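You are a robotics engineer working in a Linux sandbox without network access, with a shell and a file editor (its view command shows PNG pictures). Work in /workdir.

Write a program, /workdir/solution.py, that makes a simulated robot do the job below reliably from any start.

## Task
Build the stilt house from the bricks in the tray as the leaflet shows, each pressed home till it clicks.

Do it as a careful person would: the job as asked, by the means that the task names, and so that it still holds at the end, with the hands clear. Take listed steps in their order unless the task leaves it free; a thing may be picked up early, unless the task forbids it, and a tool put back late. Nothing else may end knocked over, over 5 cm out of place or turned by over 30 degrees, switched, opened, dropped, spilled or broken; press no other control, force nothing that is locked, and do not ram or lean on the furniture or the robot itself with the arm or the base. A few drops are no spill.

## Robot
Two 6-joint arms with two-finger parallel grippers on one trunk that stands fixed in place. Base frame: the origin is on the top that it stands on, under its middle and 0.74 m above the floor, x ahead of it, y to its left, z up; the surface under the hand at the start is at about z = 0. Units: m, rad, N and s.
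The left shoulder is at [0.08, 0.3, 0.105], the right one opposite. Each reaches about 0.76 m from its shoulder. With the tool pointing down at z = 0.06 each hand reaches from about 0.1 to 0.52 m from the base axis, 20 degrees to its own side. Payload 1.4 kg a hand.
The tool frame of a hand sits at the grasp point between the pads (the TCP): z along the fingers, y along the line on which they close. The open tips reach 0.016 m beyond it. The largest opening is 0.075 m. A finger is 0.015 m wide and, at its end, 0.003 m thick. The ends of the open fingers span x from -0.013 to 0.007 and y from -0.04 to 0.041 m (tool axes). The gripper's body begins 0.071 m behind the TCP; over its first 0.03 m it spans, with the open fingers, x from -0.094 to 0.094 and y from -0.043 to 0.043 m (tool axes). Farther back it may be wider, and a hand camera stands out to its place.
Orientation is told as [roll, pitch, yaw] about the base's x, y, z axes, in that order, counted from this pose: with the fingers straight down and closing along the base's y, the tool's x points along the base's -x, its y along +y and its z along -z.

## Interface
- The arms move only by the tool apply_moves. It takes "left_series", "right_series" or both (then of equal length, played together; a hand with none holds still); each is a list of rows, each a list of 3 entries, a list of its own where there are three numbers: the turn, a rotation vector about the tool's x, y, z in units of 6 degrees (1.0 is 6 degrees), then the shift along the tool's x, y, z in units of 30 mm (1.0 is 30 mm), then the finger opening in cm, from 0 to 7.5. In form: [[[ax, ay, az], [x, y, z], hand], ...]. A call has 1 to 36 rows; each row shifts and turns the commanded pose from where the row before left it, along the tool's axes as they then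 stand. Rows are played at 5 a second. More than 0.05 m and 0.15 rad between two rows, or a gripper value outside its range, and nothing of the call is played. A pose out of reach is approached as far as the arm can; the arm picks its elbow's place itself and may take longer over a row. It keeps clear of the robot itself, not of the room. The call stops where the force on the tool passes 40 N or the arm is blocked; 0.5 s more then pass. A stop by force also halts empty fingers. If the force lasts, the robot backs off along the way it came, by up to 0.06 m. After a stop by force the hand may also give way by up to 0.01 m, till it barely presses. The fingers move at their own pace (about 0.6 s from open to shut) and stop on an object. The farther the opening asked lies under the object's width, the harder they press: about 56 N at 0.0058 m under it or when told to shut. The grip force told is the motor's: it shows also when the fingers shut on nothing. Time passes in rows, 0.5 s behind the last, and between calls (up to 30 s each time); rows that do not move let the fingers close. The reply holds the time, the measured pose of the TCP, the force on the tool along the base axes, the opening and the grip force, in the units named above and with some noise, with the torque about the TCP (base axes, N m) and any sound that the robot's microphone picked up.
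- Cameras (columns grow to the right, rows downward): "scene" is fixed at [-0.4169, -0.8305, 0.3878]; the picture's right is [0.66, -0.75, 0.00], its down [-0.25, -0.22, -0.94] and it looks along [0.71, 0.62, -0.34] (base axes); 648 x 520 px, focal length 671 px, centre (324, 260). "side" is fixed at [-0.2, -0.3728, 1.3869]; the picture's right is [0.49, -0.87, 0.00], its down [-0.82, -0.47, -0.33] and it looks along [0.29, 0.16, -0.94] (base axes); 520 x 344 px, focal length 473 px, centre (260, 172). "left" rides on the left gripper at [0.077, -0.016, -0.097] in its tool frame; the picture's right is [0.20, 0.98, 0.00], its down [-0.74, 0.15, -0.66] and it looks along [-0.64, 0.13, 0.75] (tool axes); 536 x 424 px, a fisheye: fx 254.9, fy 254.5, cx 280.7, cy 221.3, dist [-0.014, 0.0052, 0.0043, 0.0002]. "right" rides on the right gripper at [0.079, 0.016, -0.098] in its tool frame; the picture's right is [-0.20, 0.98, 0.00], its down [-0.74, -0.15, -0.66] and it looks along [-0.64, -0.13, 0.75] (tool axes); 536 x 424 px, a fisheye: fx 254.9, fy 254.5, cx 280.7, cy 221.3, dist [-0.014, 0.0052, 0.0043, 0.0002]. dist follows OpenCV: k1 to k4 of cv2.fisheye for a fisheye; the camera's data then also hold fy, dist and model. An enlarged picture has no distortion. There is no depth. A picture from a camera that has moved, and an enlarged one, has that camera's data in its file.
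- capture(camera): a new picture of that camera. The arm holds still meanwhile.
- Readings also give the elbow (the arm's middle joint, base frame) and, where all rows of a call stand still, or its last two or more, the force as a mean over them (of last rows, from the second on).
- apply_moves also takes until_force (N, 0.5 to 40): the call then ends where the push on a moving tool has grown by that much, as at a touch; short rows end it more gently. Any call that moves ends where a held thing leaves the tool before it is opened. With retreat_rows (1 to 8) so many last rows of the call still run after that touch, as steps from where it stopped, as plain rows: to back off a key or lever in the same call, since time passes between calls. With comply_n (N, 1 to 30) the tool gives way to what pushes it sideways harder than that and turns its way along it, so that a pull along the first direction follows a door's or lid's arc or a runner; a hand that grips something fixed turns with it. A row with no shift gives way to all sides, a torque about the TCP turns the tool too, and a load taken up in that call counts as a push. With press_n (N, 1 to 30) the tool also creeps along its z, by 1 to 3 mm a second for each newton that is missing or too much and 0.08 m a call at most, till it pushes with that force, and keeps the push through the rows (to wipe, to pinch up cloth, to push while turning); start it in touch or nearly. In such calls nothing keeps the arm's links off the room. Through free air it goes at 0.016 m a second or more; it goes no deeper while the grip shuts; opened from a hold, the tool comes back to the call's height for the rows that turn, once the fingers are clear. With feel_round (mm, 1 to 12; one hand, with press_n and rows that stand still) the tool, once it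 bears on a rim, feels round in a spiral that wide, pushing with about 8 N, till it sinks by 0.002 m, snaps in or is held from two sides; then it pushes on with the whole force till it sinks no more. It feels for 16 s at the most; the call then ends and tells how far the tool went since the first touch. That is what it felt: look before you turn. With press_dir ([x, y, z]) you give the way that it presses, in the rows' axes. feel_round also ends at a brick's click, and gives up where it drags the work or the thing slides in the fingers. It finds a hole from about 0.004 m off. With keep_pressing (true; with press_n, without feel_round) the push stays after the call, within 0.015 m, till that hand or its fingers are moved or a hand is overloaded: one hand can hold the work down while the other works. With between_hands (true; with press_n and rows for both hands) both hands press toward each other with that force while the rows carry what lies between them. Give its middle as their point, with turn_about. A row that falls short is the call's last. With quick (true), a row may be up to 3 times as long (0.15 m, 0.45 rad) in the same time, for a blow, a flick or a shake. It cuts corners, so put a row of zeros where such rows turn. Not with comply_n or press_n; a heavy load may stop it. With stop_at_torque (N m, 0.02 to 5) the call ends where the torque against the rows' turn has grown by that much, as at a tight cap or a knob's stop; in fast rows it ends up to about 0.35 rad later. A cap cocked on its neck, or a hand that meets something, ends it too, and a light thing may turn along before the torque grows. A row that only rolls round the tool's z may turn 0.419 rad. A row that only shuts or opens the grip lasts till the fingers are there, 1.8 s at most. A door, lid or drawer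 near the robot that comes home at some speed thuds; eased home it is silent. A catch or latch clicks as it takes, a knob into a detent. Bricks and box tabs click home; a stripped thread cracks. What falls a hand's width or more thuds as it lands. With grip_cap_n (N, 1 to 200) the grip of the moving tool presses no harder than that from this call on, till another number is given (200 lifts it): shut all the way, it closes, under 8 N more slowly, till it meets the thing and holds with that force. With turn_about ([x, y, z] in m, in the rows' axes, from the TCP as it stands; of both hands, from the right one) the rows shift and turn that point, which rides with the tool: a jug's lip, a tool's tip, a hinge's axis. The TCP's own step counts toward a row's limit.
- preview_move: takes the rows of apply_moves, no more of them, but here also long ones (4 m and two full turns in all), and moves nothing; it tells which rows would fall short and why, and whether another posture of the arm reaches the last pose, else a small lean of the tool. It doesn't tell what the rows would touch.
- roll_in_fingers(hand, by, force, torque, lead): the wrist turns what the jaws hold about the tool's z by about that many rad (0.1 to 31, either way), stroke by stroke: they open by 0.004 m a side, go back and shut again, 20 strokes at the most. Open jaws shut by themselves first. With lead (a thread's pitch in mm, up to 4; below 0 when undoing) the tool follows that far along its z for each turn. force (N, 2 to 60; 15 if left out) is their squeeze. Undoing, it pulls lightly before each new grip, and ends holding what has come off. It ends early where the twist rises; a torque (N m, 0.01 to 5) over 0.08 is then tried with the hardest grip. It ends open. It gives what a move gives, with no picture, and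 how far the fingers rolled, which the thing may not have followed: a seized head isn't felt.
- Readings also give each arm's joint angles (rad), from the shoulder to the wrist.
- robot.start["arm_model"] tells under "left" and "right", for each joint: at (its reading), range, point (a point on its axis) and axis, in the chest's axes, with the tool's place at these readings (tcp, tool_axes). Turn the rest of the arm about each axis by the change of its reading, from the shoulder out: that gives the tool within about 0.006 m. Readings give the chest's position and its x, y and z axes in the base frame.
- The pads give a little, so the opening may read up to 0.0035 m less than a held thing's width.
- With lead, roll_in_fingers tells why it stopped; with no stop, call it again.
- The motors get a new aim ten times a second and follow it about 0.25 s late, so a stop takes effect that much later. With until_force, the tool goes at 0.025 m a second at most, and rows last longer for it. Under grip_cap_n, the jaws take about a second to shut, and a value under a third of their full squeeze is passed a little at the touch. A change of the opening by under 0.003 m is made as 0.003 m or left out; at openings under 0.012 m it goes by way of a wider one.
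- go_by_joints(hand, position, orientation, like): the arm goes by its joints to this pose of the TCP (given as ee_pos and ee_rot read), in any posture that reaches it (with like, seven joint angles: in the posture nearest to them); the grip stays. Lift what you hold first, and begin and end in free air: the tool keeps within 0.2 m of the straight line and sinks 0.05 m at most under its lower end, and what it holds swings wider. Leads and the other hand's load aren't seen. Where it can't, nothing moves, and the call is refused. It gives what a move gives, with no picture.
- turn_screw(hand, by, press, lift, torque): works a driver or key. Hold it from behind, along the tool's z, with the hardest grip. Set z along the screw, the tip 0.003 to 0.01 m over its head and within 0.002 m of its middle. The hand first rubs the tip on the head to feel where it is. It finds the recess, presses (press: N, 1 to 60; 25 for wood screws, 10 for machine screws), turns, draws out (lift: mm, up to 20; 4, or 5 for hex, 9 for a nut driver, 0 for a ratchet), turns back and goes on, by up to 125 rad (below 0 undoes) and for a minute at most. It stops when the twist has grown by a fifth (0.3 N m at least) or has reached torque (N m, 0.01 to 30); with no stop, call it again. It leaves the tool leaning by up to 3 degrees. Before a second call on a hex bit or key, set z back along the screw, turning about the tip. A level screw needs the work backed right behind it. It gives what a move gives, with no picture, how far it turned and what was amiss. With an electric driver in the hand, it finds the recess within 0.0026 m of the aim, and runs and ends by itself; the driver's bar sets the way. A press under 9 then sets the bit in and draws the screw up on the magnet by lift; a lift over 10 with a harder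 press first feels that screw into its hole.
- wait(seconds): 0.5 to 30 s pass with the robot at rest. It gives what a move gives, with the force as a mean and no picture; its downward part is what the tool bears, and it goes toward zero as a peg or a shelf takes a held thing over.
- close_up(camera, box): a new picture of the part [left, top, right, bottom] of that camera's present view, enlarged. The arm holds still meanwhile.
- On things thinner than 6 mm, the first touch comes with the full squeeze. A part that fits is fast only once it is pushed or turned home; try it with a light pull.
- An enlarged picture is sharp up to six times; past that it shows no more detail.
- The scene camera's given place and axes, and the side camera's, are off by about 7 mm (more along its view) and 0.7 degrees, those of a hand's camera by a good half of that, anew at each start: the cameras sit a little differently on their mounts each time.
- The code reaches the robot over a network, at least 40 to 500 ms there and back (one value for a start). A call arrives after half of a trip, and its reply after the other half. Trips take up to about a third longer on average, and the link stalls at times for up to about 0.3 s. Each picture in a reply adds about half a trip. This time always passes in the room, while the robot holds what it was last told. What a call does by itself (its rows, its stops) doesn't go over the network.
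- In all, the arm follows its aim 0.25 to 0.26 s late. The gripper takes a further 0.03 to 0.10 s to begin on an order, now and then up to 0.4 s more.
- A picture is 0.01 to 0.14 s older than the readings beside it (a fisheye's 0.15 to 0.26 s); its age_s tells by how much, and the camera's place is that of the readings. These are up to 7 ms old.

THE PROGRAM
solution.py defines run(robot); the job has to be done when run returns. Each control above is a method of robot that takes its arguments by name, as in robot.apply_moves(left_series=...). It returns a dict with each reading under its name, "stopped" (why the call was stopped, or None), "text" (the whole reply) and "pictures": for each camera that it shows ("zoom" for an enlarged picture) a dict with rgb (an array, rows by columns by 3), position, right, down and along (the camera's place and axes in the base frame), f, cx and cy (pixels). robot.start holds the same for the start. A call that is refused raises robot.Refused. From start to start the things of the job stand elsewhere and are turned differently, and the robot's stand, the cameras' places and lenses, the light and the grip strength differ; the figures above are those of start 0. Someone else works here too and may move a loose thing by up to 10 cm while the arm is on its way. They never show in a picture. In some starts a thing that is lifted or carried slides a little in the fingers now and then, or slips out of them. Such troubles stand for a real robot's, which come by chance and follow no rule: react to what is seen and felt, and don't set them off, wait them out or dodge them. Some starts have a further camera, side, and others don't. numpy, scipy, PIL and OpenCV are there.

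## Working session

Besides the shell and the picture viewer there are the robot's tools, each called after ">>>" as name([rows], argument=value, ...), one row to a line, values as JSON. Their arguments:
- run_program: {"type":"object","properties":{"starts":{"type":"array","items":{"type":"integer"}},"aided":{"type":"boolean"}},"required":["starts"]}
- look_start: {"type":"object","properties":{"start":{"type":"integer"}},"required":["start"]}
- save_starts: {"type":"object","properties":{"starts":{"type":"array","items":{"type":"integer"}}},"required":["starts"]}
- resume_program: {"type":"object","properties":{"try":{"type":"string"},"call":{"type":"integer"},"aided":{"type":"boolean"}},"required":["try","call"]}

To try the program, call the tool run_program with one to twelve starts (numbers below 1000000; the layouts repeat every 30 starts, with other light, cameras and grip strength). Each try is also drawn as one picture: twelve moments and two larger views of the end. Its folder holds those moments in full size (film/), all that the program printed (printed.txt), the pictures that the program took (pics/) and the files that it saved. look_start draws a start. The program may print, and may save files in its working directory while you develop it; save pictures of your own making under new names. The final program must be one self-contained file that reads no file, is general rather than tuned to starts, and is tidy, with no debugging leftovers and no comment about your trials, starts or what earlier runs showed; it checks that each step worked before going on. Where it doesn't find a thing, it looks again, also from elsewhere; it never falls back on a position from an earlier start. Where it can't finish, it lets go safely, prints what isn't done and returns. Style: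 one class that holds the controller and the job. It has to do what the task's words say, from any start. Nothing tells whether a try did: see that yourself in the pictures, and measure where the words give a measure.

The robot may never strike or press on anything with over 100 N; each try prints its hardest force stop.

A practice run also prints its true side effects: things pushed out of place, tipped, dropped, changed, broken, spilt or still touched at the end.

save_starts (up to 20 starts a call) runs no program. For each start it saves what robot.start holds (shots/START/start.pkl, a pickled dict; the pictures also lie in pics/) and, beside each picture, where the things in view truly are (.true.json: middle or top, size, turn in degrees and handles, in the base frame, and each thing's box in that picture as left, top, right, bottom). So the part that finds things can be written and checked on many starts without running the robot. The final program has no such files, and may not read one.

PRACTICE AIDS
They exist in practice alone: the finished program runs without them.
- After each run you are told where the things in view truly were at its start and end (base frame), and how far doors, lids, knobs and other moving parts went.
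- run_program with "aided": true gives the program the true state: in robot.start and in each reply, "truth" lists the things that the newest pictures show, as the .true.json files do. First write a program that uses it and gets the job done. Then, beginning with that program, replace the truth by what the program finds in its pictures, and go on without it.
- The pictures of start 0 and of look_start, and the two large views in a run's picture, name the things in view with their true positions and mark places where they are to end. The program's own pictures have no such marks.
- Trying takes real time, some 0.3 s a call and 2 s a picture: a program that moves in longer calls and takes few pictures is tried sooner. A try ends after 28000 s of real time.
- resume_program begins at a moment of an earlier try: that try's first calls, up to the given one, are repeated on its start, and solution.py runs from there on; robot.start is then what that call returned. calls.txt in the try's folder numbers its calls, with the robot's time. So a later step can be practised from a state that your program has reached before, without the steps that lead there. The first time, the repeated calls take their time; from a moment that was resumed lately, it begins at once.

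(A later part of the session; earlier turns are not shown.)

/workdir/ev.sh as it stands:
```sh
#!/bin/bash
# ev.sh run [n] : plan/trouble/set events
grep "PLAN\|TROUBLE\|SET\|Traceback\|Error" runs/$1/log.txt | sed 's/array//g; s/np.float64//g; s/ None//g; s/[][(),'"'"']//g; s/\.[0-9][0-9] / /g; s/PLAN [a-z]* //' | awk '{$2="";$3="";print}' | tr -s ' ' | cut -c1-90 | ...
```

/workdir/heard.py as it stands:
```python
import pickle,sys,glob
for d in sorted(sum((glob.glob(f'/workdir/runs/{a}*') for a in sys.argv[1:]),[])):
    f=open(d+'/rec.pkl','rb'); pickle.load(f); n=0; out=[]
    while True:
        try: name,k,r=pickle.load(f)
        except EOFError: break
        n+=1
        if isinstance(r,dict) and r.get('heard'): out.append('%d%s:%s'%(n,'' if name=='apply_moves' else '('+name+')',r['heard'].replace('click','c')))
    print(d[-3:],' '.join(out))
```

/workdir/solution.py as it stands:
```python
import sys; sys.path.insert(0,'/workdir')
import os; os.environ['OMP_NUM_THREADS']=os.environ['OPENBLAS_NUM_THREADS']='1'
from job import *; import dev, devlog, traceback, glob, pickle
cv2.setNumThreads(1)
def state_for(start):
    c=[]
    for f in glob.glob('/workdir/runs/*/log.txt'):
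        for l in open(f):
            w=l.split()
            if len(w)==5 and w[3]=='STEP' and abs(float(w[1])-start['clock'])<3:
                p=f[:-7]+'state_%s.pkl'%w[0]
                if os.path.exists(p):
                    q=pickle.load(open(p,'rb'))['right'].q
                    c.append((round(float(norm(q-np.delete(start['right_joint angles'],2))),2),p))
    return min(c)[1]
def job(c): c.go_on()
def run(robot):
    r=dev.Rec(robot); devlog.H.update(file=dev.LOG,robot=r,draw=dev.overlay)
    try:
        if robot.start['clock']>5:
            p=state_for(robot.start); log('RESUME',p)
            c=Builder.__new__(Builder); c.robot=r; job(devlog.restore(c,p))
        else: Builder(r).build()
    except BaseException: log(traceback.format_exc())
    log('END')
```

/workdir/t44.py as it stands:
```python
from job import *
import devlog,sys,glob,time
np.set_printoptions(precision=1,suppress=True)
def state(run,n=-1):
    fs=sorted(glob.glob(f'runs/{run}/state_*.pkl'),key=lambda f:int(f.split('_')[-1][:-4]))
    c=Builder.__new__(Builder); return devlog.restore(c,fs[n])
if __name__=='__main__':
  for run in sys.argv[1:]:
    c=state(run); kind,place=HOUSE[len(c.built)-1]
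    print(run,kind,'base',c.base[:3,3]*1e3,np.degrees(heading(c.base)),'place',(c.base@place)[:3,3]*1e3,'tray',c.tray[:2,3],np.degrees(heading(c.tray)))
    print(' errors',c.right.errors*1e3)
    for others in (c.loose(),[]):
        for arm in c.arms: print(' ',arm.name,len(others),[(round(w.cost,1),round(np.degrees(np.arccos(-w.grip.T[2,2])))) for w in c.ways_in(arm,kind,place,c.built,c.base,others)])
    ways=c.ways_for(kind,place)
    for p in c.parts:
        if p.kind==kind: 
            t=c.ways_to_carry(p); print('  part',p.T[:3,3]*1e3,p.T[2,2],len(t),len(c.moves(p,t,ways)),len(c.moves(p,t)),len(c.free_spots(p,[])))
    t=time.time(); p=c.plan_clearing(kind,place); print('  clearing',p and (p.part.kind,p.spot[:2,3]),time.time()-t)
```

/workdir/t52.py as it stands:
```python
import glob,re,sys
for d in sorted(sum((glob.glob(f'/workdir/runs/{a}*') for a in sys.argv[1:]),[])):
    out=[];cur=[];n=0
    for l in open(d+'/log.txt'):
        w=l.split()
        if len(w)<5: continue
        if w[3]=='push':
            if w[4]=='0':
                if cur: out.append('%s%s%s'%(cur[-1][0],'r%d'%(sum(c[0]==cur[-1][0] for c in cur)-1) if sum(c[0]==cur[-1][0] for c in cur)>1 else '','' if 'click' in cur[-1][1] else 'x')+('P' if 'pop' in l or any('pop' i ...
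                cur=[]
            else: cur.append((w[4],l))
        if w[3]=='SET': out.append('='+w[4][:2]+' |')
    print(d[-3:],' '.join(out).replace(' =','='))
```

>>> run_program(starts=[181,183,185,186,188,190,192,194,196,199])

```text
start 181: the program ran to its end; ended at 802 s after 561 calls; force stops 0; side effects: none; picture: runs/035_start181/film.png
truly, at the start (base frame, m): green base plate middle [0.365, -0.223, 0.009], turned 150.0 degrees; brown two-by-two brick middle [0.303, -0.573, 0.016], turned 92.0 degrees; brown two-by-two brick middle [0.239, -0.479, 0.016], turned -92.0 degrees; brown two-by-two brick middle [0.341, -0.101, 0.016], turned 39.0 degrees; brown two-by-two brick middle [0.3, -0.422, 0.016], turned 92.0 degrees; beige three-by-six building plate middle [0.367, -0.542, 0.009], turned 92.0 degrees; beige three-by-six building plate middle [0.37, 0.021, 0.009], turned -89.0 degrees; white one-by-four window frame middle [0.089, -0.046, 0.021], turned -154.0 degrees; white one-by-four window frame middle [0.434, -0.53, 0.025], turned 52.0 degrees; yellow one-by-four window frame middle [0.35, 0.138, 0.021], turned 56.0 degrees; yellow one-by-four window frame middle [0.231, 0.038, 0.025], turned 87.0 degrees; red three-by-four sloped brick middle [0.368, -0.437, 0.016], turned -177.0 degrees; red three-by-four sloped brick middle [0.292, -0.018, 0.016], turned 102.0 degrees; black two-by-four building plate middle [0.24, -0.557, 0.009], turned 88.0 degrees; grey two-by-two sloped brick middle [0.239, -0.418, 0.016], turned 91.0 degrees; blue two-by-two brick middle [0.428, -0.014, 0.016], turned -78.0 degrees
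truly, at the end (base frame, m): green base plate middle [0.366, -0.224, 0.009], turned 150.0 degrees; brown two-by-two brick middle [0.336, -0.243, 0.022], turned 150.0 degrees; brown two-by-two brick middle [0.368, -0.188, 0.022], turned -30.0 degrees; brown two-by-two brick middle [0.424, -0.22, 0.022], turned 60.0 degrees; brown two-by-two brick middle [0.392, -0.275, 0.022], turned 60.0 degrees; beige three-by-six building plate middle [0.368, -0.252, 0.035], turned 150.0 degrees; beige three-by-six building plate middle [0.392, -0.211, 0.035], turned 150.0 degrees; white one-by-four window frame middle [0.415, -0.251, 0.057], turned -120.0 degrees; white one-by-four window frame middle [0.373, -0.228, 0.057], turned -120.0 degrees; yellow one-by-four window frame middle [0.374, -0.274, 0.057], turned -30.0 degrees; yellow one-by-four window frame middle [0.414, -0.205, 0.057], turned -30.0 degrees; red three-by-four sloped brick middle [0.382, -0.26, 0.086], turned -120.0 degrees; red three-by-four sloped brick middle [0.406, -0.219, 0.086], turned 60.0 degrees; black two-by-four building plate middle [0.394, -0.239, 0.099], turned 150.0 degrees; grey two-by-two sloped brick middle [0.325, -0.2, 0.022], turned 150.0 degrees; blue two-by-two brick middle [0.301, -0.241, 0.022], turned -120.0 degrees
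All parts are in their places.

start 183: the program ran to its end; ended at 1104 s after 633 calls; force stops 0; side effects: none; picture: runs/035_start183/film.png
truly, at the start (base frame, m): green base plate middle [0.362, -0.119, 0.009], turned 74.0 degrees; brown two-by-two brick middle [0.338, -0.528, 0.012], turned -99.0 degrees; brown two-by-two brick middle [0.285, -0.355, 0.016], turned 93.0 degrees; brown two-by-two brick middle [0.443, 0.122, 0.016], turned -165.0 degrees; brown two-by-two brick middle [0.312, -0.285, 0.016], turned 93.0 degrees; beige three-by-six building plate middle [0.3, -0.444, 0.009], turned 170.0 degrees; beige three-by-six building plate middle [0.371, 0.16, 0.009], turned -88.0 degrees; white one-by-four window frame middle [0.236, 0.082, 0.025], turned -86.0 degrees; white one-by-four window frame middle [0.449, -0.333, 0.025], turned -92.0 degrees; yellow one-by-four window frame middle [0.296, 0.115, 0.025], turned -90.0 degrees; yellow one-by-four window frame middle [0.285, 0.286, 0.021], turned 15.0 degrees; red three-by-four sloped brick middle [0.451, -0.459, 0.016], turned 5.0 degrees; red three-by-four sloped brick middle [0.401, 0.039, 0.016], turned -16.0 degrees; black two-by-four building plate middle [0.106, -0.427, 0.005], turned -15.0 degrees; grey two-by-two sloped brick middle [0.25, -0.282, 0.016], turned 92.0 degrees; blue two-by-two brick middle [0.291, 0.209, 0.016], turned 55.0 degrees
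truly, at the end (base frame, m): green base plate middle [0.353, -0.112, 0.009], turned 74.0 degrees; brown two-by-two brick middle [0.347, -0.077, 0.022], turned 74.0 degrees; brown two-by-two brick middle [0.391, -0.156, 0.022], turned 74.0 degrees; brown two-by-two brick middle [0.329, -0.138, 0.022], turned -16.0 degrees; brown two-by-two brick middle [0.408, -0.094, 0.022], turned 164.0 degrees; beige three-by-six building plate middle [0.375, -0.093, 0.035], turned 164.0 degrees; beige three-by-six building plate middle [0.362, -0.139, 0.035], turned 164.0 degrees; white one-by-four window frame middle [0.407, -0.127, 0.057], turned -106.0 degrees; white one-by-four window frame middle [0.361, -0.114, 0.057], turned -106.0 degrees; yellow one-by-four window frame middle [0.395, -0.082, 0.057], turned 164.0 degrees; yellow one-by-four window frame middle [0.373, -0.159, 0.057], turned 164.0 degrees; red three-by-four sloped brick middle [0.451, -0.459, 0.016], turned 5.0 degrees; red three-by-four sloped brick middle [0.391, -0.097, 0.086], turned 74.0 degrees; black two-by-four building plate middle [0.106, -0.427, 0.005], turned -15.0 degrees; grey two-by-two sloped brick middle [0.251, -0.282, 0.016], turned 92.0 degrees; blue two-by-two brick middle [0.291, 0.209, 0.016], turned 55.0 degrees
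Not built in: red, black, grey, blue

start 185: the program ran to its end; ended at 1095 s after 691 calls; force stops 0; side effects: none; picture: runs/035_start185/film.png
truly, at the start (base frame, m): green base plate middle [0.367, -0.234, 0.009], turned -107.0 degrees; brown two-by-two brick middle [0.279, -0.609, 0.016], turned -46.0 degrees; brown two-by-two brick middle [0.239, -0.479, 0.016], turned -92.0 degrees; brown two-by-two brick middle [0.292, -0.068, 0.016], turned 84.0 degrees; brown two-by-two brick middle [0.3, -0.422, 0.016], turned 92.0 degrees; beige three-by-six building plate middle [0.367, -0.542, 0.009], turned 92.0 degrees; beige three-by-six building plate middle [0.37, 0.021, 0.009], turned -89.0 degrees; white one-by-four window frame middle [0.02, -0.1, 0.021], turned 31.0 degrees; white one-by-four window frame middle [0.295, -0.496, 0.025], turned -89.0 degrees; yellow one-by-four window frame middle [0.38, 0.143, 0.021], turned -4.0 degrees; yellow one-by-four window frame middle [0.286, 0.055, 0.025], turned -172.0 degrees; red three-by-four sloped brick middle [0.368, -0.437, 0.016], turned -177.0 degrees; red three-by-four sloped brick middle [0.368, -0.088, 0.016], turned 3.0 degrees; black two-by-four building plate middle [0.129, -0.561, 0.005], turned -113.0 degrees; grey two-by-two sloped brick middle [0.239, -0.418, 0.016], turned 91.0 degrees; blue two-by-two brick middle [0.431, -0.085, 0.016], turned 31.0 degrees
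truly, at the end (base frame, m): green base plate middle [0.366, -0.235, 0.009], turned -107.0 degrees; brown two-by-two brick middle [0.392, -0.26, 0.022], turned -17.0 degrees; brown two-by-two brick middle [0.41, -0.198, 0.022], turned -17.0 degrees; brown two-by-two brick middle [0.33, -0.241, 0.022], turned -16.0 degrees; brown two-by-two brick middle [0.349, -0.18, 0.022], turned 74.0 degrees; beige three-by-six building plate middle [0.347, -0.213, 0.035], turned -106.0 degrees; beige three-by-six building plate middle [0.393, -0.227, 0.035], turned -107.0 degrees; white one-by-four window frame middle [0.368, -0.227, 0.057], turned 163.0 degrees; white one-by-four window frame middle [0.381, -0.181, 0.057], turned -17.0 degrees; yellow one-by-four window frame middle [0.413, -0.216, 0.057], turned -106.0 degrees; yellow one-by-four window frame middle [0.336, -0.193, 0.057], turned -106.0 degrees; red three-by-four sloped brick middle [0.352, -0.198, 0.086], turned 164.0 degrees; red three-by-four sloped brick middle [0.398, -0.211, 0.086], turned -16.0 degrees; black two-by-four building plate middle [0.375, -0.204, 0.099], turned 74.0 degrees; grey two-by-two sloped brick middle [0.352, -0.281, 0.022], turned -106.0 degrees; blue two-by-two brick middle [0.398, -0.295, 0.022], turned 164.0 degrees
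All parts are in their places.

start 186: the program ran to its end; ended at 1901 s after 1227 calls; force stops 0; side effects: none; picture: runs/035_start186/film.png
truly, at the start (base frame, m): green base plate middle [0.378, -0.122, 0.009], turned 78.0 degrees; brown two-by-two brick middle [0.303, -0.423, 0.016], turned 92.0 degrees; brown two-by-two brick middle [0.388, -0.518, 0.012], turned -175.0 degrees; brown two-by-two brick middle [0.401, 0.278, 0.012], turned 130.0 degrees; brown two-by-two brick middle [0.3, -0.272, 0.016], turned 92.0 degrees; beige three-by-six building plate middle [0.367, -0.392, 0.009], turned 92.0 degrees; beige three-by-six building plate middle [0.4, 0.191, 0.009], turned 46.0 degrees; white one-by-four window frame middle [0.08, 0.107, 0.021], turned 76.0 degrees; white one-by-four window frame middle [0.426, -0.419, 0.025], turned 93.0 degrees; yellow one-by-four window frame middle [0.306, 0.194, 0.025], turned 128.0 degrees; yellow one-by-four window frame middle [0.231, 0.188, 0.025], turned 87.0 degrees; red three-by-four sloped brick middle [0.395, -0.284, 0.016], turned -111.0 degrees; red three-by-four sloped brick middle [0.399, 0.057, 0.016], turned 119.0 degrees; black two-by-four building plate middle [0.24, -0.407, 0.009], turned 88.0 degrees; grey two-by-two sloped brick middle [0.227, -0.274, 0.016], turned 25.0 degrees; blue two-by-two brick middle [0.29, 0.041, 0.016], turned -15.0 degrees
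truly, at the end (base frame, m): green base plate middle [0.375, -0.125, 0.009], turned 78.0 degrees; brown two-by-two brick middle [0.416, -0.166, 0.022], turned 168.0 degrees; brown two-by-two brick middle [0.366, -0.09, 0.022], turned -12.0 degrees; brown two-by-two brick middle [0.353, -0.153, 0.022], turned 168.0 degrees; brown two-by-two brick middle [0.429, -0.103, 0.022], turned 168.0 degrees; beige three-by-six building plate middle [0.396, -0.105, 0.035], turned 168.0 degrees; beige three-by-six building plate middle [0.386, -0.151, 0.035], turned -12.0 degrees; white one-by-four window frame middle [0.383, -0.126, 0.057], turned 78.0 degrees; white one-by-four window frame middle [0.43, -0.136, 0.057], turned -102.0 degrees; yellow one-by-four window frame middle [0.415, -0.092, 0.057], turned -12.0 degrees; yellow one-by-four window frame middle [0.398, -0.17, 0.057], turned -12.0 degrees; red three-by-four sloped brick middle [0.402, -0.155, 0.086], turned -102.0 degrees; red three-by-four sloped brick middle [0.412, -0.108, 0.086], turned 78.0 degrees; black two-by-four building plate middle [0.407, -0.131, 0.099], turned 168.0 degrees; grey two-by-two sloped brick middle [0.328, -0.115, 0.022], turned 168.0 degrees; blue two-by-two brick middle [0.318, -0.162, 0.022], turned -102.0 degrees
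All parts are in their places.
Clicks not heard: 1, though the built parts were pressed once more.

start 188: the program ran to its end; ended at 922 s after 622 calls; force stops 0; side effects: none; picture: runs/035_start188/film.png
truly, at the start (base frame, m): green base plate middle [0.348, -0.242, 0.009], turned -109.0 degrees; brown two-by-two brick middle [0.303, -0.573, 0.016], turned 92.0 degrees; brown two-by-two brick middle [0.239, -0.479, 0.016], turned -92.0 degrees; brown two-by-two brick middle [0.401, 0.049, 0.016], turned -81.0 degrees; brown two-by-two brick middle [0.426, -0.483, 0.016], turned -83.0 degrees; beige three-by-six building plate middle [0.367, -0.542, 0.009], turned 92.0 degrees; beige three-by-six building plate middle [0.363, -0.098, 0.009], turned 85.0 degrees; white one-by-four window frame middle [0.12, -0.02, 0.021], turned 138.0 degrees; white one-by-four window frame middle [0.295, -0.496, 0.025], turned -89.0 degrees; yellow one-by-four window frame middle [0.287, 0.009, 0.025], turned -117.0 degrees; yellow one-by-four window frame middle [0.231, 0.038, 0.025], turned 87.0 degrees; red three-by-four sloped brick middle [0.38, -0.419, 0.016], turned 100.0 degrees; red three-by-four sloped brick middle [0.353, 0.14, 0.012], turned -68.0 degrees; black two-by-four building plate middle [0.068, -0.589, 0.005], turned 138.0 degrees; grey two-by-two sloped brick middle [0.239, -0.418, 0.016], turned 91.0 degrees; blue two-by-two brick middle [0.431, -0.125, 0.016], turned -130.0 degrees
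truly, at the end (base frame, m): green base plate middle [0.349, -0.243, 0.009], turned -109.0 degrees; brown two-by-two brick middle [0.384, -0.289, 0.022], turned 71.0 degrees; brown two-by-two brick middle [0.405, -0.228, 0.022], turned -109.0 degrees; brown two-by-two brick middle [0.323, -0.268, 0.022], turned -109.0 degrees; brown two-by-two brick middle [0.344, -0.207, 0.022], turned -109.0 degrees; beige three-by-six building plate middle [0.356, -0.271, 0.035], turned 161.0 degrees; beige three-by-six building plate middle [0.372, -0.225, 0.035], turned -19.0 degrees; white one-by-four window frame middle [0.356, -0.245, 0.057], turned 71.0 degrees; white one-by-four window frame middle [0.402, -0.261, 0.057], turned 71.0 degrees; yellow one-by-four window frame middle [0.392, -0.216, 0.057], turned 161.0 degrees; yellow one-by-four window frame middle [0.366, -0.291, 0.057], turned -19.0 degrees; red three-by-four sloped brick middle [0.387, -0.231, 0.086], turned 71.0 degrees; red three-by-four sloped brick middle [0.371, -0.276, 0.086], turned -109.0 degrees; black two-by-four building plate middle [0.379, -0.253, 0.099], turned 161.0 degrees; grey two-by-two sloped brick middle [0.304, -0.227, 0.022], turned 161.0 degrees; blue two-by-two brick middle [0.288, -0.272, 0.022], turned -109.0 degrees
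All parts are in their places.

start 190: the program ran to its end; ended at 1106 s after 649 calls; force stops 0; side effects: none; picture: runs/035_start190/film.png
truly, at the start (base frame, m): green base plate middle [0.37, -0.131, 0.009], turned 132.0 degrees; brown two-by-two brick middle [0.29, -0.509, 0.016], turned 15.0 degrees; brown two-by-two brick middle [0.436, -0.393, 0.016], turned -86.0 degrees; brown two-by-two brick middle [0.429, 0.022, 0.016], turned -32.0 degrees; brown two-by-two brick middle [0.237, -0.323, 0.016], turned -82.0 degrees; beige three-by-six building plate middle [0.373, -0.483, 0.009], turned -5.0 degrees; beige three-by-six building plate middle [0.37, 0.121, 0.009], turned -89.0 degrees; white one-by-four window frame middle [0.103, 0.073, 0.021], turned 154.0 degrees; white one-by-four window frame middle [0.313, -0.401, 0.025], turned -87.0 degrees; yellow one-by-four window frame middle [0.284, 0.064, 0.025], turned -126.0 degrees; yellow one-by-four window frame middle [0.231, 0.138, 0.025], turned 87.0 degrees; red three-by-four sloped brick middle [0.41, -0.326, 0.016], turned 107.0 degrees; red three-by-four sloped brick middle [0.368, 0.012, 0.016], turned 3.0 degrees; black two-by-four building plate middle [0.135, -0.468, 0.005], turned -76.0 degrees; grey two-by-two sloped brick middle [0.271, -0.447, 0.016], turned 101.0 degrees; blue two-by-two brick middle [0.43, 0.075, 0.016], turned -175.0 degrees
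truly, at the end (base frame, m): green base plate middle [0.371, -0.133, 0.009], turned 134.0 degrees; brown two-by-two brick middle [0.38, -0.19, 0.022], turned 134.0 degrees; brown two-by-two brick middle [0.336, -0.143, 0.022], turned 44.0 degrees; brown two-by-two brick middle [0.383, -0.099, 0.022], turned -46.0 degrees; brown two-by-two brick middle [0.427, -0.145, 0.022], turned 44.0 degrees; beige three-by-six building plate middle [0.399, -0.128, 0.035], turned -46.0 degrees; beige three-by-six building plate middle [0.364, -0.161, 0.035], turned 134.0 degrees; white one-by-four window frame middle [0.409, -0.173, 0.057], turned -137.0 degrees; white one-by-four window frame middle [0.376, -0.139, 0.057], turned 43.0 degrees; yellow one-by-four window frame middle [0.422, -0.128, 0.057], turned 134.0 degrees; yellow one-by-four window frame middle [0.364, -0.183, 0.057], turned -46.0 degrees; red three-by-four sloped brick middle [0.375, -0.172, 0.086], turned -136.0 degrees; red three-by-four sloped brick middle [0.41, -0.139, 0.086], turned 44.0 degrees; black two-by-four building plate middle [0.393, -0.156, 0.099], turned -46.0 degrees; grey two-by-two sloped brick middle [0.337, -0.098, 0.022], turned 134.0 degrees; blue two-by-two brick middle [0.303, -0.131, 0.022], turned 134.0 degrees
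All parts are in their places.

start 192: the program ran to its end; ended at 998 s after 614 calls; force stops 0; side effects: none; picture: runs/035_start192/film.png
truly, at the start (base frame, m): green base plate middle [0.291, -0.219, 0.009], turned 87.0 degrees; brown two-by-two brick middle [0.44, -0.505, 0.016], turned 20.0 degrees; brown two-by-two brick middle [0.429, -0.583, 0.016], turned 111.0 degrees; brown two-by-two brick middle [0.377, 0.039, 0.016], turned 109.0 degrees; brown two-by-two brick middle [0.238, -0.512, 0.016], turned 178.0 degrees; beige three-by-six building plate middle [0.367, -0.542, 0.009], turned 92.0 degrees; beige three-by-six building plate middle [0.318, 0.125, 0.005], turned 179.0 degrees; white one-by-four window frame middle [0.233, -0.054, 0.025], turned -88.0 degrees; white one-by-four window frame middle [0.299, -0.596, 0.025], turned 36.0 degrees; yellow one-by-four window frame middle [0.445, -0.055, 0.025], turned 76.0 degrees; yellow one-by-four window frame middle [0.231, 0.038, 0.025], turned 87.0 degrees; red three-by-four sloped brick middle [0.368, -0.437, 0.016], turned -177.0 degrees; red three-by-four sloped brick middle [0.329, -0.058, 0.016], turned 24.0 degrees; black two-by-four building plate middle [0.128, -0.576, 0.005], turned 55.0 degrees; grey two-by-two sloped brick middle [0.263, -0.427, 0.016], turned -27.0 degrees; blue two-by-two brick middle [0.435, 0.013, 0.016], turned -33.0 degrees
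truly, at the end (base frame, m): green base plate middle [0.292, -0.219, 0.009], turned 87.0 degrees; brown two-by-two brick middle [0.323, -0.236, 0.022], turned 87.0 degrees; brown two-by-two brick middle [0.259, -0.233, 0.022], turned 177.0 degrees; brown two-by-two brick middle [0.326, -0.173, 0.022], turned 87.0 degrees; brown two-by-two brick middle [0.262, -0.169, 0.022], turned -93.0 degrees; beige three-by-six building plate middle [0.269, -0.202, 0.035], turned -93.0 degrees; beige three-by-six building plate middle [0.319, 0.124, 0.005], turned 180.0 degrees; white one-by-four window frame middle [0.233, -0.054, 0.025], turned -88.0 degrees; white one-by-four window frame middle [0.299, -0.596, 0.025], turned 36.0 degrees; yellow one-by-four window frame middle [0.445, -0.055, 0.025], turned 76.0 degrees; yellow one-by-four window frame middle [0.277, -0.352, 0.025], turned -2.0 degrees; red three-by-four sloped brick middle [0.368, -0.437, 0.016], turned -177.0 degrees; red three-by-four sloped brick middle [0.329, -0.058, 0.016], turned 24.0 degrees; black two-by-four building plate middle [0.128, -0.576, 0.005], turned 55.0 degrees; grey two-by-two sloped brick middle [0.263, -0.427, 0.016], turned -27.0 degrees; blue two-by-two brick middle [0.435, 0.013, 0.016], turned -33.0 degrees
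Not built in: beige, white, white, yellow, yellow, red, red, black, grey, blue

start 194: the program ran to its end; ended at 999 s after 582 calls; force stops 0; side effects: none; picture: runs/035_start194/film.png
truly, at the start (base frame, m): green base plate middle [0.306, -0.175, 0.009], turned -146.0 degrees; brown two-by-two brick middle [0.417, -0.519, 0.016], turned 2.0 degrees; brown two-by-two brick middle [0.255, -0.385, 0.016], turned -90.0 degrees; brown two-by-two brick middle [0.396, 0.073, 0.016], turned -87.0 degrees; brown two-by-two brick middle [0.313, -0.476, 0.016], turned -84.0 degrees; beige three-by-six building plate middle [0.385, -0.445, 0.009], turned 93.0 degrees; beige three-by-six building plate middle [0.331, 0.233, 0.005], turned -174.0 degrees; white one-by-four window frame middle [0.252, 0.037, 0.025], turned 56.0 degrees; white one-by-four window frame middle [0.312, -0.401, 0.025], turned -88.0 degrees; yellow one-by-four window frame middle [0.433, 0.176, 0.025], turned -16.0 degrees; yellow one-by-four window frame middle [0.237, 0.132, 0.025], turned 89.0 degrees; red three-by-four sloped brick middle [0.404, -0.331, 0.016], turned 54.0 degrees; red three-by-four sloped brick middle [0.357, -0.025, 0.016], turned 90.0 degrees; black two-by-four building plate middle [0.258, -0.463, 0.009], turned 89.0 degrees; grey two-by-two sloped brick middle [0.254, -0.324, 0.016], turned 92.0 degrees; blue two-by-two brick middle [0.447, 0.077, 0.016], turned -178.0 degrees
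truly, at the end (base frame, m): green base plate middle [0.308, -0.175, 0.009], turned -146.0 degrees; brown two-by-two brick middle [0.326, -0.144, 0.022], turned 124.0 degrees; brown two-by-two brick middle [0.362, -0.198, 0.022], turned -56.0 degrees; brown two-by-two brick middle [0.273, -0.18, 0.022], turned -146.0 degrees; brown two-by-two brick middle [0.308, -0.233, 0.022], turned -56.0 degrees; beige three-by-six building plate middle [0.337, -0.175, 0.035], turned 124.0 degrees; beige three-by-six building plate middle [0.297, -0.202, 0.035], turned -56.0 degrees; white one-by-four window frame middle [0.339, -0.222, 0.057], turned 34.0 degrees; white one-by-four window frame middle [0.313, -0.182, 0.057], turned 34.0 degrees; yellow one-by-four window frame middle [0.293, -0.224, 0.057], turned 124.0 degrees; yellow one-by-four window frame middle [0.359, -0.18, 0.057], turned -56.0 degrees; red three-by-four sloped brick middle [0.346, -0.189, 0.086], turned 34.0 degrees; red three-by-four sloped brick middle [0.306, -0.215, 0.086], turned -146.0 degrees; black two-by-four building plate middle [0.326, -0.202, 0.099], turned 124.0 degrees; grey two-by-two sloped brick middle [0.282, -0.136, 0.022], turned 124.0 degrees; blue two-by-two brick middle [0.242, -0.162, 0.022], turned 124.0 degrees
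All parts are in their places.

start 196: the program ran to its end; ended at 1022 s after 665 calls; force stops 0; side effects: none; picture: runs/035_start196/film.png
truly, at the start (base frame, m): green base plate middle [0.326, -0.242, 0.009], turned 14.0 degrees; brown two-by-two brick middle [0.311, -0.552, 0.016], turned -11.0 degrees; brown two-by-two brick middle [0.429, -0.543, 0.016], turned -12.0 degrees; brown two-by-two brick middle [0.434, 0.197, 0.012], turned 171.0 degrees; brown two-by-two brick middle [0.264, -0.57, 0.016], turned 90.0 degrees; beige three-by-six building plate middle [0.367, -0.492, 0.009], turned 92.0 degrees; beige three-by-six building plate middle [0.412, 0.067, 0.009], turned -123.0 degrees; white one-by-four window frame middle [0.237, 0.013, 0.025], turned -150.0 degrees; white one-by-four window frame middle [0.295, -0.446, 0.025], turned -89.0 degrees; yellow one-by-four window frame middle [0.301, 0.081, 0.025], turned 16.0 degrees; yellow one-by-four window frame middle [0.294, -0.01, 0.025], turned -88.0 degrees; red three-by-four sloped brick middle [0.421, -0.368, 0.016], turned -114.0 degrees; red three-by-four sloped brick middle [0.407, -0.068, 0.016], turned 161.0 degrees; black two-by-four building plate middle [0.24, -0.507, 0.009], turned 88.0 degrees; grey two-by-two sloped brick middle [0.239, -0.368, 0.016], turned 91.0 degrees; blue two-by-two brick middle [0.358, 0.19, 0.012], turned 16.0 degrees
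truly, at the end (base frame, m): green base plate middle [0.328, -0.243, 0.009], turned 14.0 degrees; brown two-by-two brick middle [0.308, -0.297, 0.022], turned 104.0 degrees; brown two-by-two brick middle [0.355, -0.22, 0.022], turned 14.0 degrees; brown two-by-two brick middle [0.293, -0.235, 0.022], turned 104.0 degrees; brown two-by-two brick middle [0.37, -0.282, 0.022], turned -166.0 degrees; beige three-by-six building plate middle [0.355, -0.253, 0.035], turned 104.0 degrees; beige three-by-six building plate middle [0.308, -0.264, 0.035], turned 104.0 degrees; white one-by-four window frame middle [0.341, -0.297, 0.057], turned -166.0 degrees; white one-by-four window frame middle [0.33, -0.251, 0.057], turned 14.0 degrees; yellow one-by-four window frame middle [0.297, -0.283, 0.057], turned 104.0 degrees; yellow one-by-four window frame middle [0.374, -0.264, 0.057], turned 104.0 degrees; red three-by-four sloped brick middle [0.312, -0.28, 0.086], turned -166.0 degrees; red three-by-four sloped brick middle [0.359, -0.268, 0.086], turned 14.0 degrees; black two-by-four building plate middle [0.335, -0.274, 0.099], turned 104.0 degrees; grey two-by-two sloped brick middle [0.316, -0.196, 0.022], turned 104.0 degrees; blue two-by-two brick middle [0.27, -0.208, 0.022], turned -166.0 degrees
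All parts are in their places.

start 199: the program ran to its end; ended at 1024 s after 626 calls; force stops 0; side effects: none; picture: runs/035_start199/film.png
truly, at the start (base frame, m): green base plate middle [0.272, -0.288, 0.009], turned 20.0 degrees; brown two-by-two brick middle [0.255, -0.546, 0.016], turned 92.0 degrees; brown two-by-two brick middle [0.199, -0.413, 0.016], turned 142.0 degrees; brown two-by-two brick middle [0.245, -0.025, 0.016], turned -70.0 degrees; brown two-by-two brick middle [0.299, -0.417, 0.016], turned -106.0 degrees; beige three-by-six building plate middle [0.319, -0.516, 0.009], turned 92.0 degrees; beige three-by-six building plate middle [0.363, 0.049, 0.009], turned -80.0 degrees; white one-by-four window frame middle [0.089, 0.057, 0.021], turned -126.0 degrees; white one-by-four window frame middle [0.247, -0.469, 0.025], turned -90.0 degrees; yellow one-by-four window frame middle [0.305, 0.173, 0.008], turned 133.0 degrees; yellow one-by-four window frame middle [0.217, 0.041, 0.025], turned -51.0 degrees; red three-by-four sloped brick middle [0.387, -0.562, 0.016], turned -179.0 degrees; red three-by-four sloped brick middle [0.322, -0.062, 0.016], turned 3.0 degrees; black two-by-four building plate middle [0.192, -0.531, 0.009], turned 88.0 degrees; grey two-by-two sloped brick middle [0.393, -0.456, 0.016], turned -98.0 degrees; blue two-by-two brick middle [0.285, 0.04, 0.016], turned -65.0 degrees
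truly, at the end (base frame, m): green base plate middle [0.273, -0.288, 0.009], turned 20.0 degrees; brown two-by-two brick middle [0.297, -0.262, 0.022], turned -160.0 degrees; brown two-by-two brick middle [0.319, -0.323, 0.022], turned -160.0 degrees; brown two-by-two brick middle [0.237, -0.284, 0.022], turned 110.0 degrees; brown two-by-two brick middle [0.259, -0.344, 0.022], turned -70.0 degrees; beige three-by-six building plate middle [0.301, -0.295, 0.035], turned 110.0 degrees; beige three-by-six building plate middle [0.256, -0.312, 0.035], turned 110.0 degrees; white one-by-four window frame middle [0.275, -0.296, 0.057], turned -160.0 degrees; white one-by-four window frame middle [0.292, -0.341, 0.057], turned 20.0 degrees; yellow one-by-four window frame middle [0.246, -0.332, 0.057], turned -70.0 degrees; yellow one-by-four window frame middle [0.321, -0.305, 0.057], turned 110.0 degrees; red three-by-four sloped brick middle [0.261, -0.327, 0.086], turned -160.0 degrees; red three-by-four sloped brick middle [0.306, -0.31, 0.086], turned 20.0 degrees; black two-by-four building plate middle [0.283, -0.318, 0.099], turned 110.0 degrees; grey two-by-two sloped brick middle [0.256, -0.243, 0.022], turned 110.0 degrees; blue two-by-two brick middle [0.211, -0.26, 0.022], turned 20.0 degrees
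All parts are in their places.
```

```bash
cd /workdir; cp final_032.py solution.py; python3 t52.py 035; python3 heard.py 035 | grep pop; for s in 183 192; do echo == $s; ./ev.sh 035_start$s | tail -12; grep " parts " runs/035_start$s/log.txt | tail -3 | cut -c1-500; done; python3 t44.py 035_start183 035_start192
```

```text
181 12x 12=br | 12=br | 18r4x=br | 18r2x=br | 18=be | 18=be | 18r5x=wh | 12=wh | 12=ye | 12=ye | 18=re | 24r5x=re | 24r5x=bl | 6=gr | 12=bl |
183 6x=br | 18r4x=br | 12=br | 12=br | 18=be | 24=be | 12=wh | 12=wh | 12=ye | 12=ye | 18=re |
185 12=br | 12=br | 12=br | 12x 12x=br | 18=be | 18=be | 18=wh | 12=wh | 12x 12x 12x 12x 12x 12x 12=ye | 12=ye | 18x 18x 18x 18x 24=re | 18=re | 24=bl | 18r2x=gr | 12=bl |
186 6x=br | 18r2x=br | 12=br | 18r3x=br | 33r5x 33r5x=be | 33x 33x 33x 33r5x 33x 18=be | 12=wh | 18r3x=wh | 12x 12=ye | 12=ye | 18=re | 24=re | 18x 18x 18x 18x 18x 18x 24r5x=bl | 18r3x=gr | 6=bl | 18r2x 33xP 12 33x 33r5x 33x 33r5x 33r5x 33r5x 33r5x 33r5x 33r5x 33x 33r5x 33r5x 33r5x
188 18r4x=br | 12=br | 6=br | 6=br | 18=be | 18=be | 12=wh | 18r2x=wh | 12=ye | 12=ye | 18=re | 18x 18x 18=re | 24r3x=bl | 12=gr | 12=bl |
190 18r2x=br | 12=br | 6x=br | 12=br | 18=be | 24r2x=be | 18r5x=wh | 12=wh | 18r2x=ye | 12=ye | 24r2x=re | 24r5x=re | 24r5x=bl | 18r2x=gr | 12=bl |
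192 6=br | 12=br | 12=br | 12=br | 24=be |
194 12=br | 12=br | 12=br | 6=br | 24=be | 24=be | 18=wh | 12=wh | 12=ye | 12x 12=ye | 18=re | 18=re | 18=bl | 12=gr | 12=bl |
196 12=br | 12=br | 6=br | 12=br | 18=be | 18=be | 12=wh | 12=wh | 12=ye | 18=ye | 18=re | 18=re | 18x 18x 18x 18x 18=bl | 12=gr | 18r5xP=bl |
199 12x 12=br | 12=br | 12=br | 12x 12x=br | 24=be | 18=be | 12=wh | 12x 18=wh | 18r2x=ye | 12=ye | 24r5x=re | 24r2x=re | 24r5x=bl | 12=gr | 18r2x=bl |
186 144:c 173:c 197:c 243:c 477:c 504:c 533:c 581:c 620:c 644:c 678:c 770:c 813:c 828:pop 837:c 849:c 860:pop 882:c
196 137:c 164:c 187:c 227:c 252:c 294:c 318:c 343:c 369:c 398:c 438:c 478:c 554:c 591:c 658:c, pop 659:c
== 183
402 SET white 1 0.3
402 yellow right direct 300.6 121 2.5 lean 14
429 SET yellow 1 -0.2
429 yellow left 284 125 284 293 1.4 lean 0
444 yellow right direct 284 125 2.3 lean 14
471 SET yellow 1 0.2
471 red right direct 408 47 2.5 lean 14
507 SET red 1 -0.6
507 False
540 PLAN red
570 PLAN red
632 PLAN red
 540  949  62 parts [('blue', 293, 217, 0.65, 1), ('red', 473, -446, 0.5, 1), ('black', 123, -422, 0.44, 1), ('grey', 263, -273, 0.59, 1)]
 570 1004  65 parts [('blue', 293, 217, 0.65, 1), ('red', 473, -446, 0.5, 1), ('black', 123, -422, 0.44, 1), ('grey', 263, -273, 0.59, 1)]
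 632 1100  73 parts [('blue', 293, 216, 0.64, 1), ('red', 474, -447, 0.5, 1), ('black', 124, -422, 0.43, 1), ('grey', 263, -273, 0.59, 1)]
== 192
407 yellow right 280 -350 232 42 -0.9 lean 0
421 PLAN beige
453 beige right 363 -649 315 128 6.1 lean 15
464 TROUBLE the beige part isnt between the fingers
474 beige right 383 -649 318 127 6.8 lean 15
481 TROUBLE the fingers dont get down round a part
492 PLAN beige
568 beige right 382 -529 318 128 6.6 lean 15
581 TROUBLE the beige part isnt between the fingers
591 beige right 382 -529 313 129 5.5 lean 15
602 TROUBLE the beige part isnt between the fingers
613 PLAN beige
 365  544  65 parts [('beige', 318, 128, 0.63, 1), ('white', 234, -55, 0.47, 1), ('red', 332, -54, 0.53, 1), ('yellow', 233, 43, 0.58, 1), ('blue', 438, 18, 0.55, 1), ('red', 372, -438, 0.41, 1), ('black', 129, -578, 0.53, 1), ('grey', 264, -428, 0.47, 1), ('white', 301, -592, 0.44, 1), ('yellow', 445, -52, 0.52, 1)]
 453  712  81 parts [('beige', 316, 128, 0.63, 1), ('white', 234, -55, 0.47, 1), ('red', 332, -54, 0.53, 1), ('blue', 438, 18, 0.55, 1), ('red', 372, -438, 0.41, 1), ('black', 129, -578, 0.53, 1), ('grey', 264, -428, 0.47, 1), ('white', 301, -592, 0.44, 1), ('yellow', 445, -52, 0.52, 1), ('yellow', 280, -351, 0.58, 1)]
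 568  893 110 parts [('beige', 318, 128, 0.63, 1), ('white', 234, -54, 0.44, 1), ('red', 333, -54, 0.53, 1), ('blue', 438, 17, 0.55, 1), ('yellow', 442, -52, 0.61, 1), ('red', 372, -435, 0.42, 1), ('yellow', 279, -350, 0.54, 1), ('black', 130, -577, 0.53, 1), ('grey', 265, -425, 0.5, 1), ('white', 300, -593, 0.44, 1)]
035_start183 red base [ 362.2 -101.9    4.5] -104.46841095985421 place [ 387.2 -133.1   74.9] tray [ 0.3 -0.1] 2.7999999999999994
 errors [  0.5  -5.9  -8.5 -58.8 -74.2 -39.7   1.    1.3  19.3  21.4  -3.   -1.5
  -1.1   0.    0.1   0.2 -11.2 -13.3   0.   -0.   -0.    0.3]
  right 4 [(np.float64(1.3), 0), (np.float64(1.4), 14)]
  left 4 []
  right 0 [(np.float64(1.3), 0), (np.float64(1.4), 14)]
  left 0 []
  part [ 473.8 -449.6    6.6] 0.9999962998998413 0 0 0 301
  clearing None 0.012322664260864258
035_start192 beige base [ 290.9 -215.1    4.8] -2.95690580554749 place [ 315.7 -200.3   30.4] tray [ 0.3 -0.5] 0.5999999999999999
 errors [  0.3  -1.4  -8.4  -1.8 -16.4  11.2   0.8   1.7  22.4  22.   -3.8  -2.4
  -2.1   0.    0.1  -0.1  -5.8 -10.4   0.   -0.   -0.    0.3]
  right 10 [(np.float64(3.7), 0), (np.float64(3.7), 0), (np.float64(4.1), 0), (np.float64(4.1), 0)]
  left 10 []
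  right 0 [(np.float64(3.7), 0), (np.float64(3.7), 0), (np.float64(4.1), 0), (np.float64(4.1), 0)]
  left 0 []
  part [317.7 129.6  -1.3] 0.9999996331956201 16 16 16 261
  clearing ('yellow', array([ 0.3, -0.4])) 0.49160242080688477
```

```bash
cd /workdir && grep -h TROUBLE runs/035*/log.txt | cut -c14-100 | sort | uniq -c; for s in 181 185 186 188 190 194 196 199; do echo -n "$s: "; grep -c PLAN runs/035_start$s/log.txt; done; ./ev.sh 035_start186 | tail -32
```

```text
      7  TROUBLE the beige part isn't between the fingers None None
      1  TROUBLE the black part has gone None None
      3  TROUBLE the fingers don't get down round a part None None
      1  TROUBLE the white part can't be taken that way None None
      1  TROUBLE the white part has gone None None
181: 16
185: 17
186: 21
188: 17
190: 18
194: 19
196: 22
199: 19
201 SET brown 1 0.3
201 brown left 304 114 383 284 1.3 lean 0
216 brown right direct 304 114 2.0 lean 0
248 SET brown 1 0.5
248 beige right direct 359 -385 1.9 lean 0
319 SET beige 0 1.0
440 beige left 264 114 382 197 4.0 lean 0
455 beige right direct 264 114 5.0 lean 0
481 SET beige 1 0.1
481 white right direct 421 -412 2.0 lean 0
508 SET white 1 0.2
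508 white right direct 63 113 2.8 lean 0
538 SET white 1 0.4
538 yellow left 284 134 289 199 1.4 lean 0
553 yellow right direct 284 134 2.3 lean 14
585 SET yellow 1 -0.2
585 yellow left 244 153 213 193 1.7 lean 0
600 yellow right direct 244 153 2.6 lean 14
624 SET yellow 1 0.5
624 red right direct 384 60 2.5 lean 14
648 SET red 1 -0.7
648 red right direct 385 -275 2.3 lean 14
682 SET red 1 -0.6
682 black right direct 233 -403 2.5 lean 0
685 TROUBLE the black part has gone
693 black right direct 314 -421 3.1 lean 14
775 SET black 1 -1.6
775 grey right 250 -266 215 -266 1.7 lean 0
789 grey right direct 250 -266 2.9 lean 27
818 SET grey 1 0.7
818 blue right direct 273.4 46 2.5 lean 27
841 SET blue 1 0.9
```

```bash
cd /workdir && awk '$1>=258 && $1<=345' runs/035_start186/log.txt | cut -c1-150 | sed 's/ None//' | awk '{$2="";$3="";print}' | head -90
```

```text
259   rows 0.48 0.40 724 733
259   held 0.48 [ 1.55 -13.8 -4.2 1.74 -0.17 1.71]
259   measure 0.47 off [-3.1 -6.04 -2.95 6.63 4.11 24.54] level 19.8 F-1 house [ 6.83 -0.86 -1.84 -0.99]
260   rehearse [-0.5 0.33 5.25 0.13 0.21 -0.07]
261   measure 0.46 off [-0.59 -0.79 -2.32 0.81 0.87 9.06] level 4.5 F2 house [-2.32 -0.86 0.75 -0.36]
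263   measure 0.45 off [-3.78 -3.23 4.19 3.93 3.94 5.4 ] level 0.8 F11 house [-1. -0.29 0.14 -0.53]
265   measure 0.46 off [-2.5 -2.07 -3.93 0.19 -0.03 3.76] level -0.8 F8 house [ 3.17 0.37 -0.26 0.17]
266   push 6 [-0.4, -1.1, 9.4] [0.13, 0.15, 0.02] tilt [-0.64 2.29 3.13 -0.07 -0.64 -1.94]
267   push 12 [1.5, -0.2, 16.1] [0.09, 0.22, -0.03] tilt [ 1.38 4.18 3.24 -0.01 -0.66 -0.66]
268   push 18 [-2.6, -2.2, 20.4] [0.36, -0.18, -0.03] tilt [ 2.33 4.15 1.27 0.15 -0.67 3.34]
269   measure 0.47 off [-0.5 -3.58 -4.41 0.11 -0.05 0.41] level -4.2 F20 house [ 2.12 1.2 -0.14 -2.36]
270   push 24 [-1.6, -1.2, 25.9] [0.26, 0.04, 0.01] tilt [ 6.34 10.85 1.58 1.39 -1.62 5.37]
271   measure 0.45 off [ 2.27 -7.17 -5.03 0.07 -0.08 0.25] level -4.6 F26 house [ 0.22 1.02 -1.18 -2.68]
272   push 24 [-3.1, -0.5, 25.0] [0.38, -0.31, -0.07] tilt [6.17 9.86 6.55 2.22 0.46 5.36]
273   push 24 [0.0, -2.3, 25.9] [0.43, -0.07, -0.02] tilt [ 6.43 12.82 1.64 -1.61 -4.23 5.64]
274   push 24 [-2.9, -1.9, 25.8] [0.67, -0.37, -0.06] tilt [13.44 19.51 1.97 2.88 -3.4 5.21]
275   push 24 [4.8, 3.1, 27.7] [-0.26, 0.37, 0.04] tilt [ 4.32 6.98 3.41 -2.02 1.19 6.08]
276   push 29 [-3.1, -1.2, 28.8] [0.54, -0.39, -0.07] tilt [13.32 17.46 1.92 1.62 -2.31 10.6 ]
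277   measure 0.40 off [ 5.96 -11.34 -5.94 -0.1 0.01 -0.82] level -5.9 F29 house [ 0.99 0.65 -0.85 -3.33]
278   push 29 [-2.5, -0.1, 29.8] [0.53, -0.3, -0.08] tilt [15.18 19.36 6. 3.52 -0.35 10.67]
279   push 29 [2.5, -1.0, 31.2] [0.35, 0.04, 0.05] tilt [13.47 19.45 1.97 -1.21 -4.55 10.47]
280   push 29 [-1.8, -1.0, 29.6] [0.12, 0.0, -0.03] tilt [22.44 30.93 2.39 4.33 -4.83 10.89]
281   push 29 [3.2, 2.9, 30.2] [-0.01, 0.08, 0.05] tilt [10.23 10.68 1.66 -1.38 0.31 10.74]
282   push 33 [-3.1, -1.5, 32.8] [0.1, -0.17, 0.01] tilt [12.38 12.6 1.76 2.21 -2.09 11.65]
283   measure 0.39 off [ 4.45 -7.45 -5.8 -0.14 0.13 -1.21] level -6.1 F33 house [ 0.71 -0.08 -0.54 -0.66]
284   push 33 [-3.0, -0.5, 33.2] [0.11, -0.2, -0.09] tilt [15.12 14.44 5.87 3.65 -0.93 11.91]
285   push 33 [3.3, -0.4, 35.2] [0.07, 0.1, 0.02] tilt [17.48 19.31 0.04 -0.81 -4.45 11.58]
286   push 33 [-3.2, -2.0, 32.6] [0.5, -0.25, -0.07] tilt [25.44 28.88 2.38 4.4 -4.98 11.92]
287   push 33 [5.3, 3.5, 34.9] [-0.2, 0.29, 0.02] tilt [15.29 12.49 1.82 -1.19 0.47 11.63]
288   push 33 [-2.5, -0.4, 32.7] [0.09, -0.15, 0.0] tilt [17.34 14.41 3.91 1.65 -2.66 11.92]
289   push 0 [0.4, -0.8, -0.9] [-0.01, -0.01, -0.02] tilt [-0.6 1.3 4.09 0.1 -0.72 0.47]
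290   rows 0.47 0.40 723 732
290   held 0.47 [-1.63 -0.21 -2.37 1.26 -0.32 0.95]
290   measure 0.46 off [-1.14 1.45 -3.29 -0.33 0.4 -0.19] level -4.7 F-1 house [-1.62 0.55 0.1 1.3 ]
293   glance 0.45 [-3.94 1.51 0.49 0.75]
293   inspect 0.48 [ 0.5 -1.03 -1.67 0.19 0.07 0.4 ]
293   tips [-32. 16. 36.5] 0.013 3.3777110258731406
296   glance 0.44 [ 4.24 -1.61 -1.72 -1.41]
298   push 6 [-0.9, -0.3, 9.7] [0.05, 0.02, 0.0] tilt [ 0.53 -0.56 -0.69 -0.76 -0.3 -0.47]
299   push 12 [2.5, 0.3, 18.8] [0.11, 0.12, 0.01] tilt [ 0.58 1.41 -0.61 -0.81 0.1 0.81]
300   push 18 [2.7, 0.3, 22.9] [0.1, 0.15, 0.04] tilt [ 0.57 1.39 -0.61 -0.39 -0.32 2.5 ]
301   push 24 [-0.9, -1.5, 26.3] [0.15, 0.08, 0.0] tilt [ 3.59 5.2 -2.39 1.11 -0.75 4.07]
302   push 24 [-0.8, -0.7, 26.6] [0.13, 0.08, -0.03] tilt [3.46 6.15 1.65 2.62 1.3 4.45]
303   push 24 [0.6, -2.4, 26.7] [0.21, 0.09, 0.07] tilt [ 3.74 10.13 -3.2 -1.61 -2.91 4.12]
304   push 24 [1.8, -0.8, 27.8] [0.13, 0.12, 0.02] tilt [14.74 21.53 -0.6 3.6 -3.27 4.01]
305   push 24 [3.7, 1.0, 28.2] [-0.15, 0.26, 0.06] tilt [-1.38 3.39 -0.58 -2.05 2.31 4.09]
306   push 29 [-0.6, -0.8, 30.1] [0.18, 0.04, -0.03] tilt [10.64 18.68 -1.76 1.27 -1.08 8.52]
307   push 29 [-1.5, 1.1, 29.6] [0.17, 0.05, -0.05] tilt [10.5 19.63 2.27 3.25 0.77 8.6 ]
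308   push 29 [2.5, -1.2, 31.9] [0.14, 0.15, 0.06] tilt [ 8.81 19.75 -2.76 -1.17 -3.12 8.41]
309   push 29 [-1.4, -2.1, 29.6] [0.17, 0.0, -0.02] tilt [18.79 30.2 -0.28 4.12 -3.62 8.62]
310   push 29 [3.7, 2.4, 31.1] [-0.2, 0.23, 0.06] tilt [-1.4 8.27 -1.39 -1.48 1.93 8.32]
311   push 33 [-0.8, -1.5, 33.1] [-0.13, 0.16, 0.02] tilt [ 8.79 19.73 -0.76 1.98 -0.55 9.42]
312   push 33 [-2.4, -0.6, 33.4] [0.01, 0.09, -0.05] tilt [10.53 19.63 2.27 3.56 0.78 9.4 ]
313   push 33 [3.4, 0.2, 34.1] [0.06, 0.15, 0.05] tilt [ 9.82 21.67 -2.67 -0.92 -3.28 9.09]
314   push 33 [-1.5, -1.1, 33.9] [0.2, -0.03, 0.04] tilt [17.79 32.19 -0.23 4.18 -3.73 9.19]
315   push 33 [4.9, 2.1, 37.1] [-0.16, 0.29, 0.08] tilt [ 1.71 13.08 -1.13 -1.15 2.38 9.08]
316   push 33 [-0.9, -0.2, 34.0] [-0.12, 0.22, 0.05] tilt [ 5.72 16.89 -1.91 1.81 -0.63 9.25]
317   push 0 [-2.0, -1.9, -0.6] [0.06, 0.0, 0.0] tilt [-6.31 3.54 1.29 0.85 -0.49 -2.01]
319   glance 0.44 [-2.11 1.46 1.2 1.79]
319   inspect 0.48 [-4.58 -5.5 -1.1 0.5 -0.2 0.99]
319   SET beige 0 1.0
319   tips [-32. 16. 36.5] 0.013 3.3834465799394344
322   glance 0.44 [ 3.06 -1.86 -0.16 -1.66]
324   push 6 [-0.6, -0.5, 8.4] [0.06, 0.01, -0.03] tilt [ 3.44 -2.91 -4.79 -0.2 0.03 -0.1 ]
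325   push 12 [1.3, -0.1, 16.0] [0.09, 0.09, -0.01] tilt [ 5.47 -1.03 -2.67 -0.52 -0.4 0.67]
326   push 18 [0.2, -0.9, 22.0] [0.16, 0.1, 0.02] tilt [ 5.51 -0.05 -2.63 -0.48 -0.13 1.87]
327   push 24 [-0.5, -1.1, 26.0] [0.24, 0.03, 0.05] tilt [10.49 7.6 -4.25 0.89 -1.01 4.28]
328   push 24 [-0.8, -1.1, 26.5] [0.22, 0.08, -0.03] tilt [ 5.36 12.63 -1.19 3.16 0.8 4.6 ]
329   push 24 [1.1, -1.6, 27.5] [0.23, 0.07, 0.05] tilt [ 5.68 14.64 -4.12 -1.63 -3.2 4.31]
330   push 24 [-1.7, -1.6, 26.5] [0.13, -0.1, 0.04] tilt [12.65 22.26 -1.75 3.15 -3.4 3.93]
331   push 24 [1.6, 1.4, 27.8] [-0.18, 0.22, 0.03] tilt [-5.51 2.21 -1.84 -1.87 1.64 4.32]
332   push 29 [-0.1, 0.6, 30.4] [-0.08, 0.14, 0.07] tilt [ 3.54 12.69 -2.23 1.56 -1.61 8.8 ]
333   push 29 [-1.9, -0.4, 29.3] [0.23, 0.03, -0.03] tilt [12.47 22.19 1.24 3.47 0.52 8.8 ]
334   push 29 [2.9, -1.3, 30.3] [0.29, 0.09, 0.05] tilt [ 8.76 21.37 -1.84 -1.12 -3.74 8.63]
335   push 29 [-2.1, -1.6, 29.2] [0.27, -0.16, 0.03] tilt [19.79 32.78 -1.36 4.66 -3.83 8.62]
336   push 29 [4.7, 2.3, 31.6] [-0.14, 0.28, 0.03] tilt [ 3.53 14.65 -2.16 -1.48 1.36 8.49]
337   push 33 [-1.7, -1.0, 34.0] [-0.16, 0.19, 0.08] tilt [ 5.6 14.59 -2.13 1.96 -1.49 9.39]
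338   push 0 [-3.5, -2.4, -1.4] [0.06, 0.0, 0.0] tilt [-6.41 3.24 -0.83 0.97 -0.76 -1.98]
339   tips [ 32. -16. 30.1] 0.013 3.2859255988067115
342   glance 0.48 [-4.25 2.2 2.5 0.68]
344   push 6 [0.4, -0.5, 9.7] [0.02, 0.04, -0.01] tilt [ 2.7 -0.69 -4.99 0.14 -0.08 0.12]
345   push 12 [0.9, 0.1, 16.4] [0.05, 0.08, 0.05] tilt [ 3.65 -0.74 -3.96 -0.26 -0.5 1.21]
```

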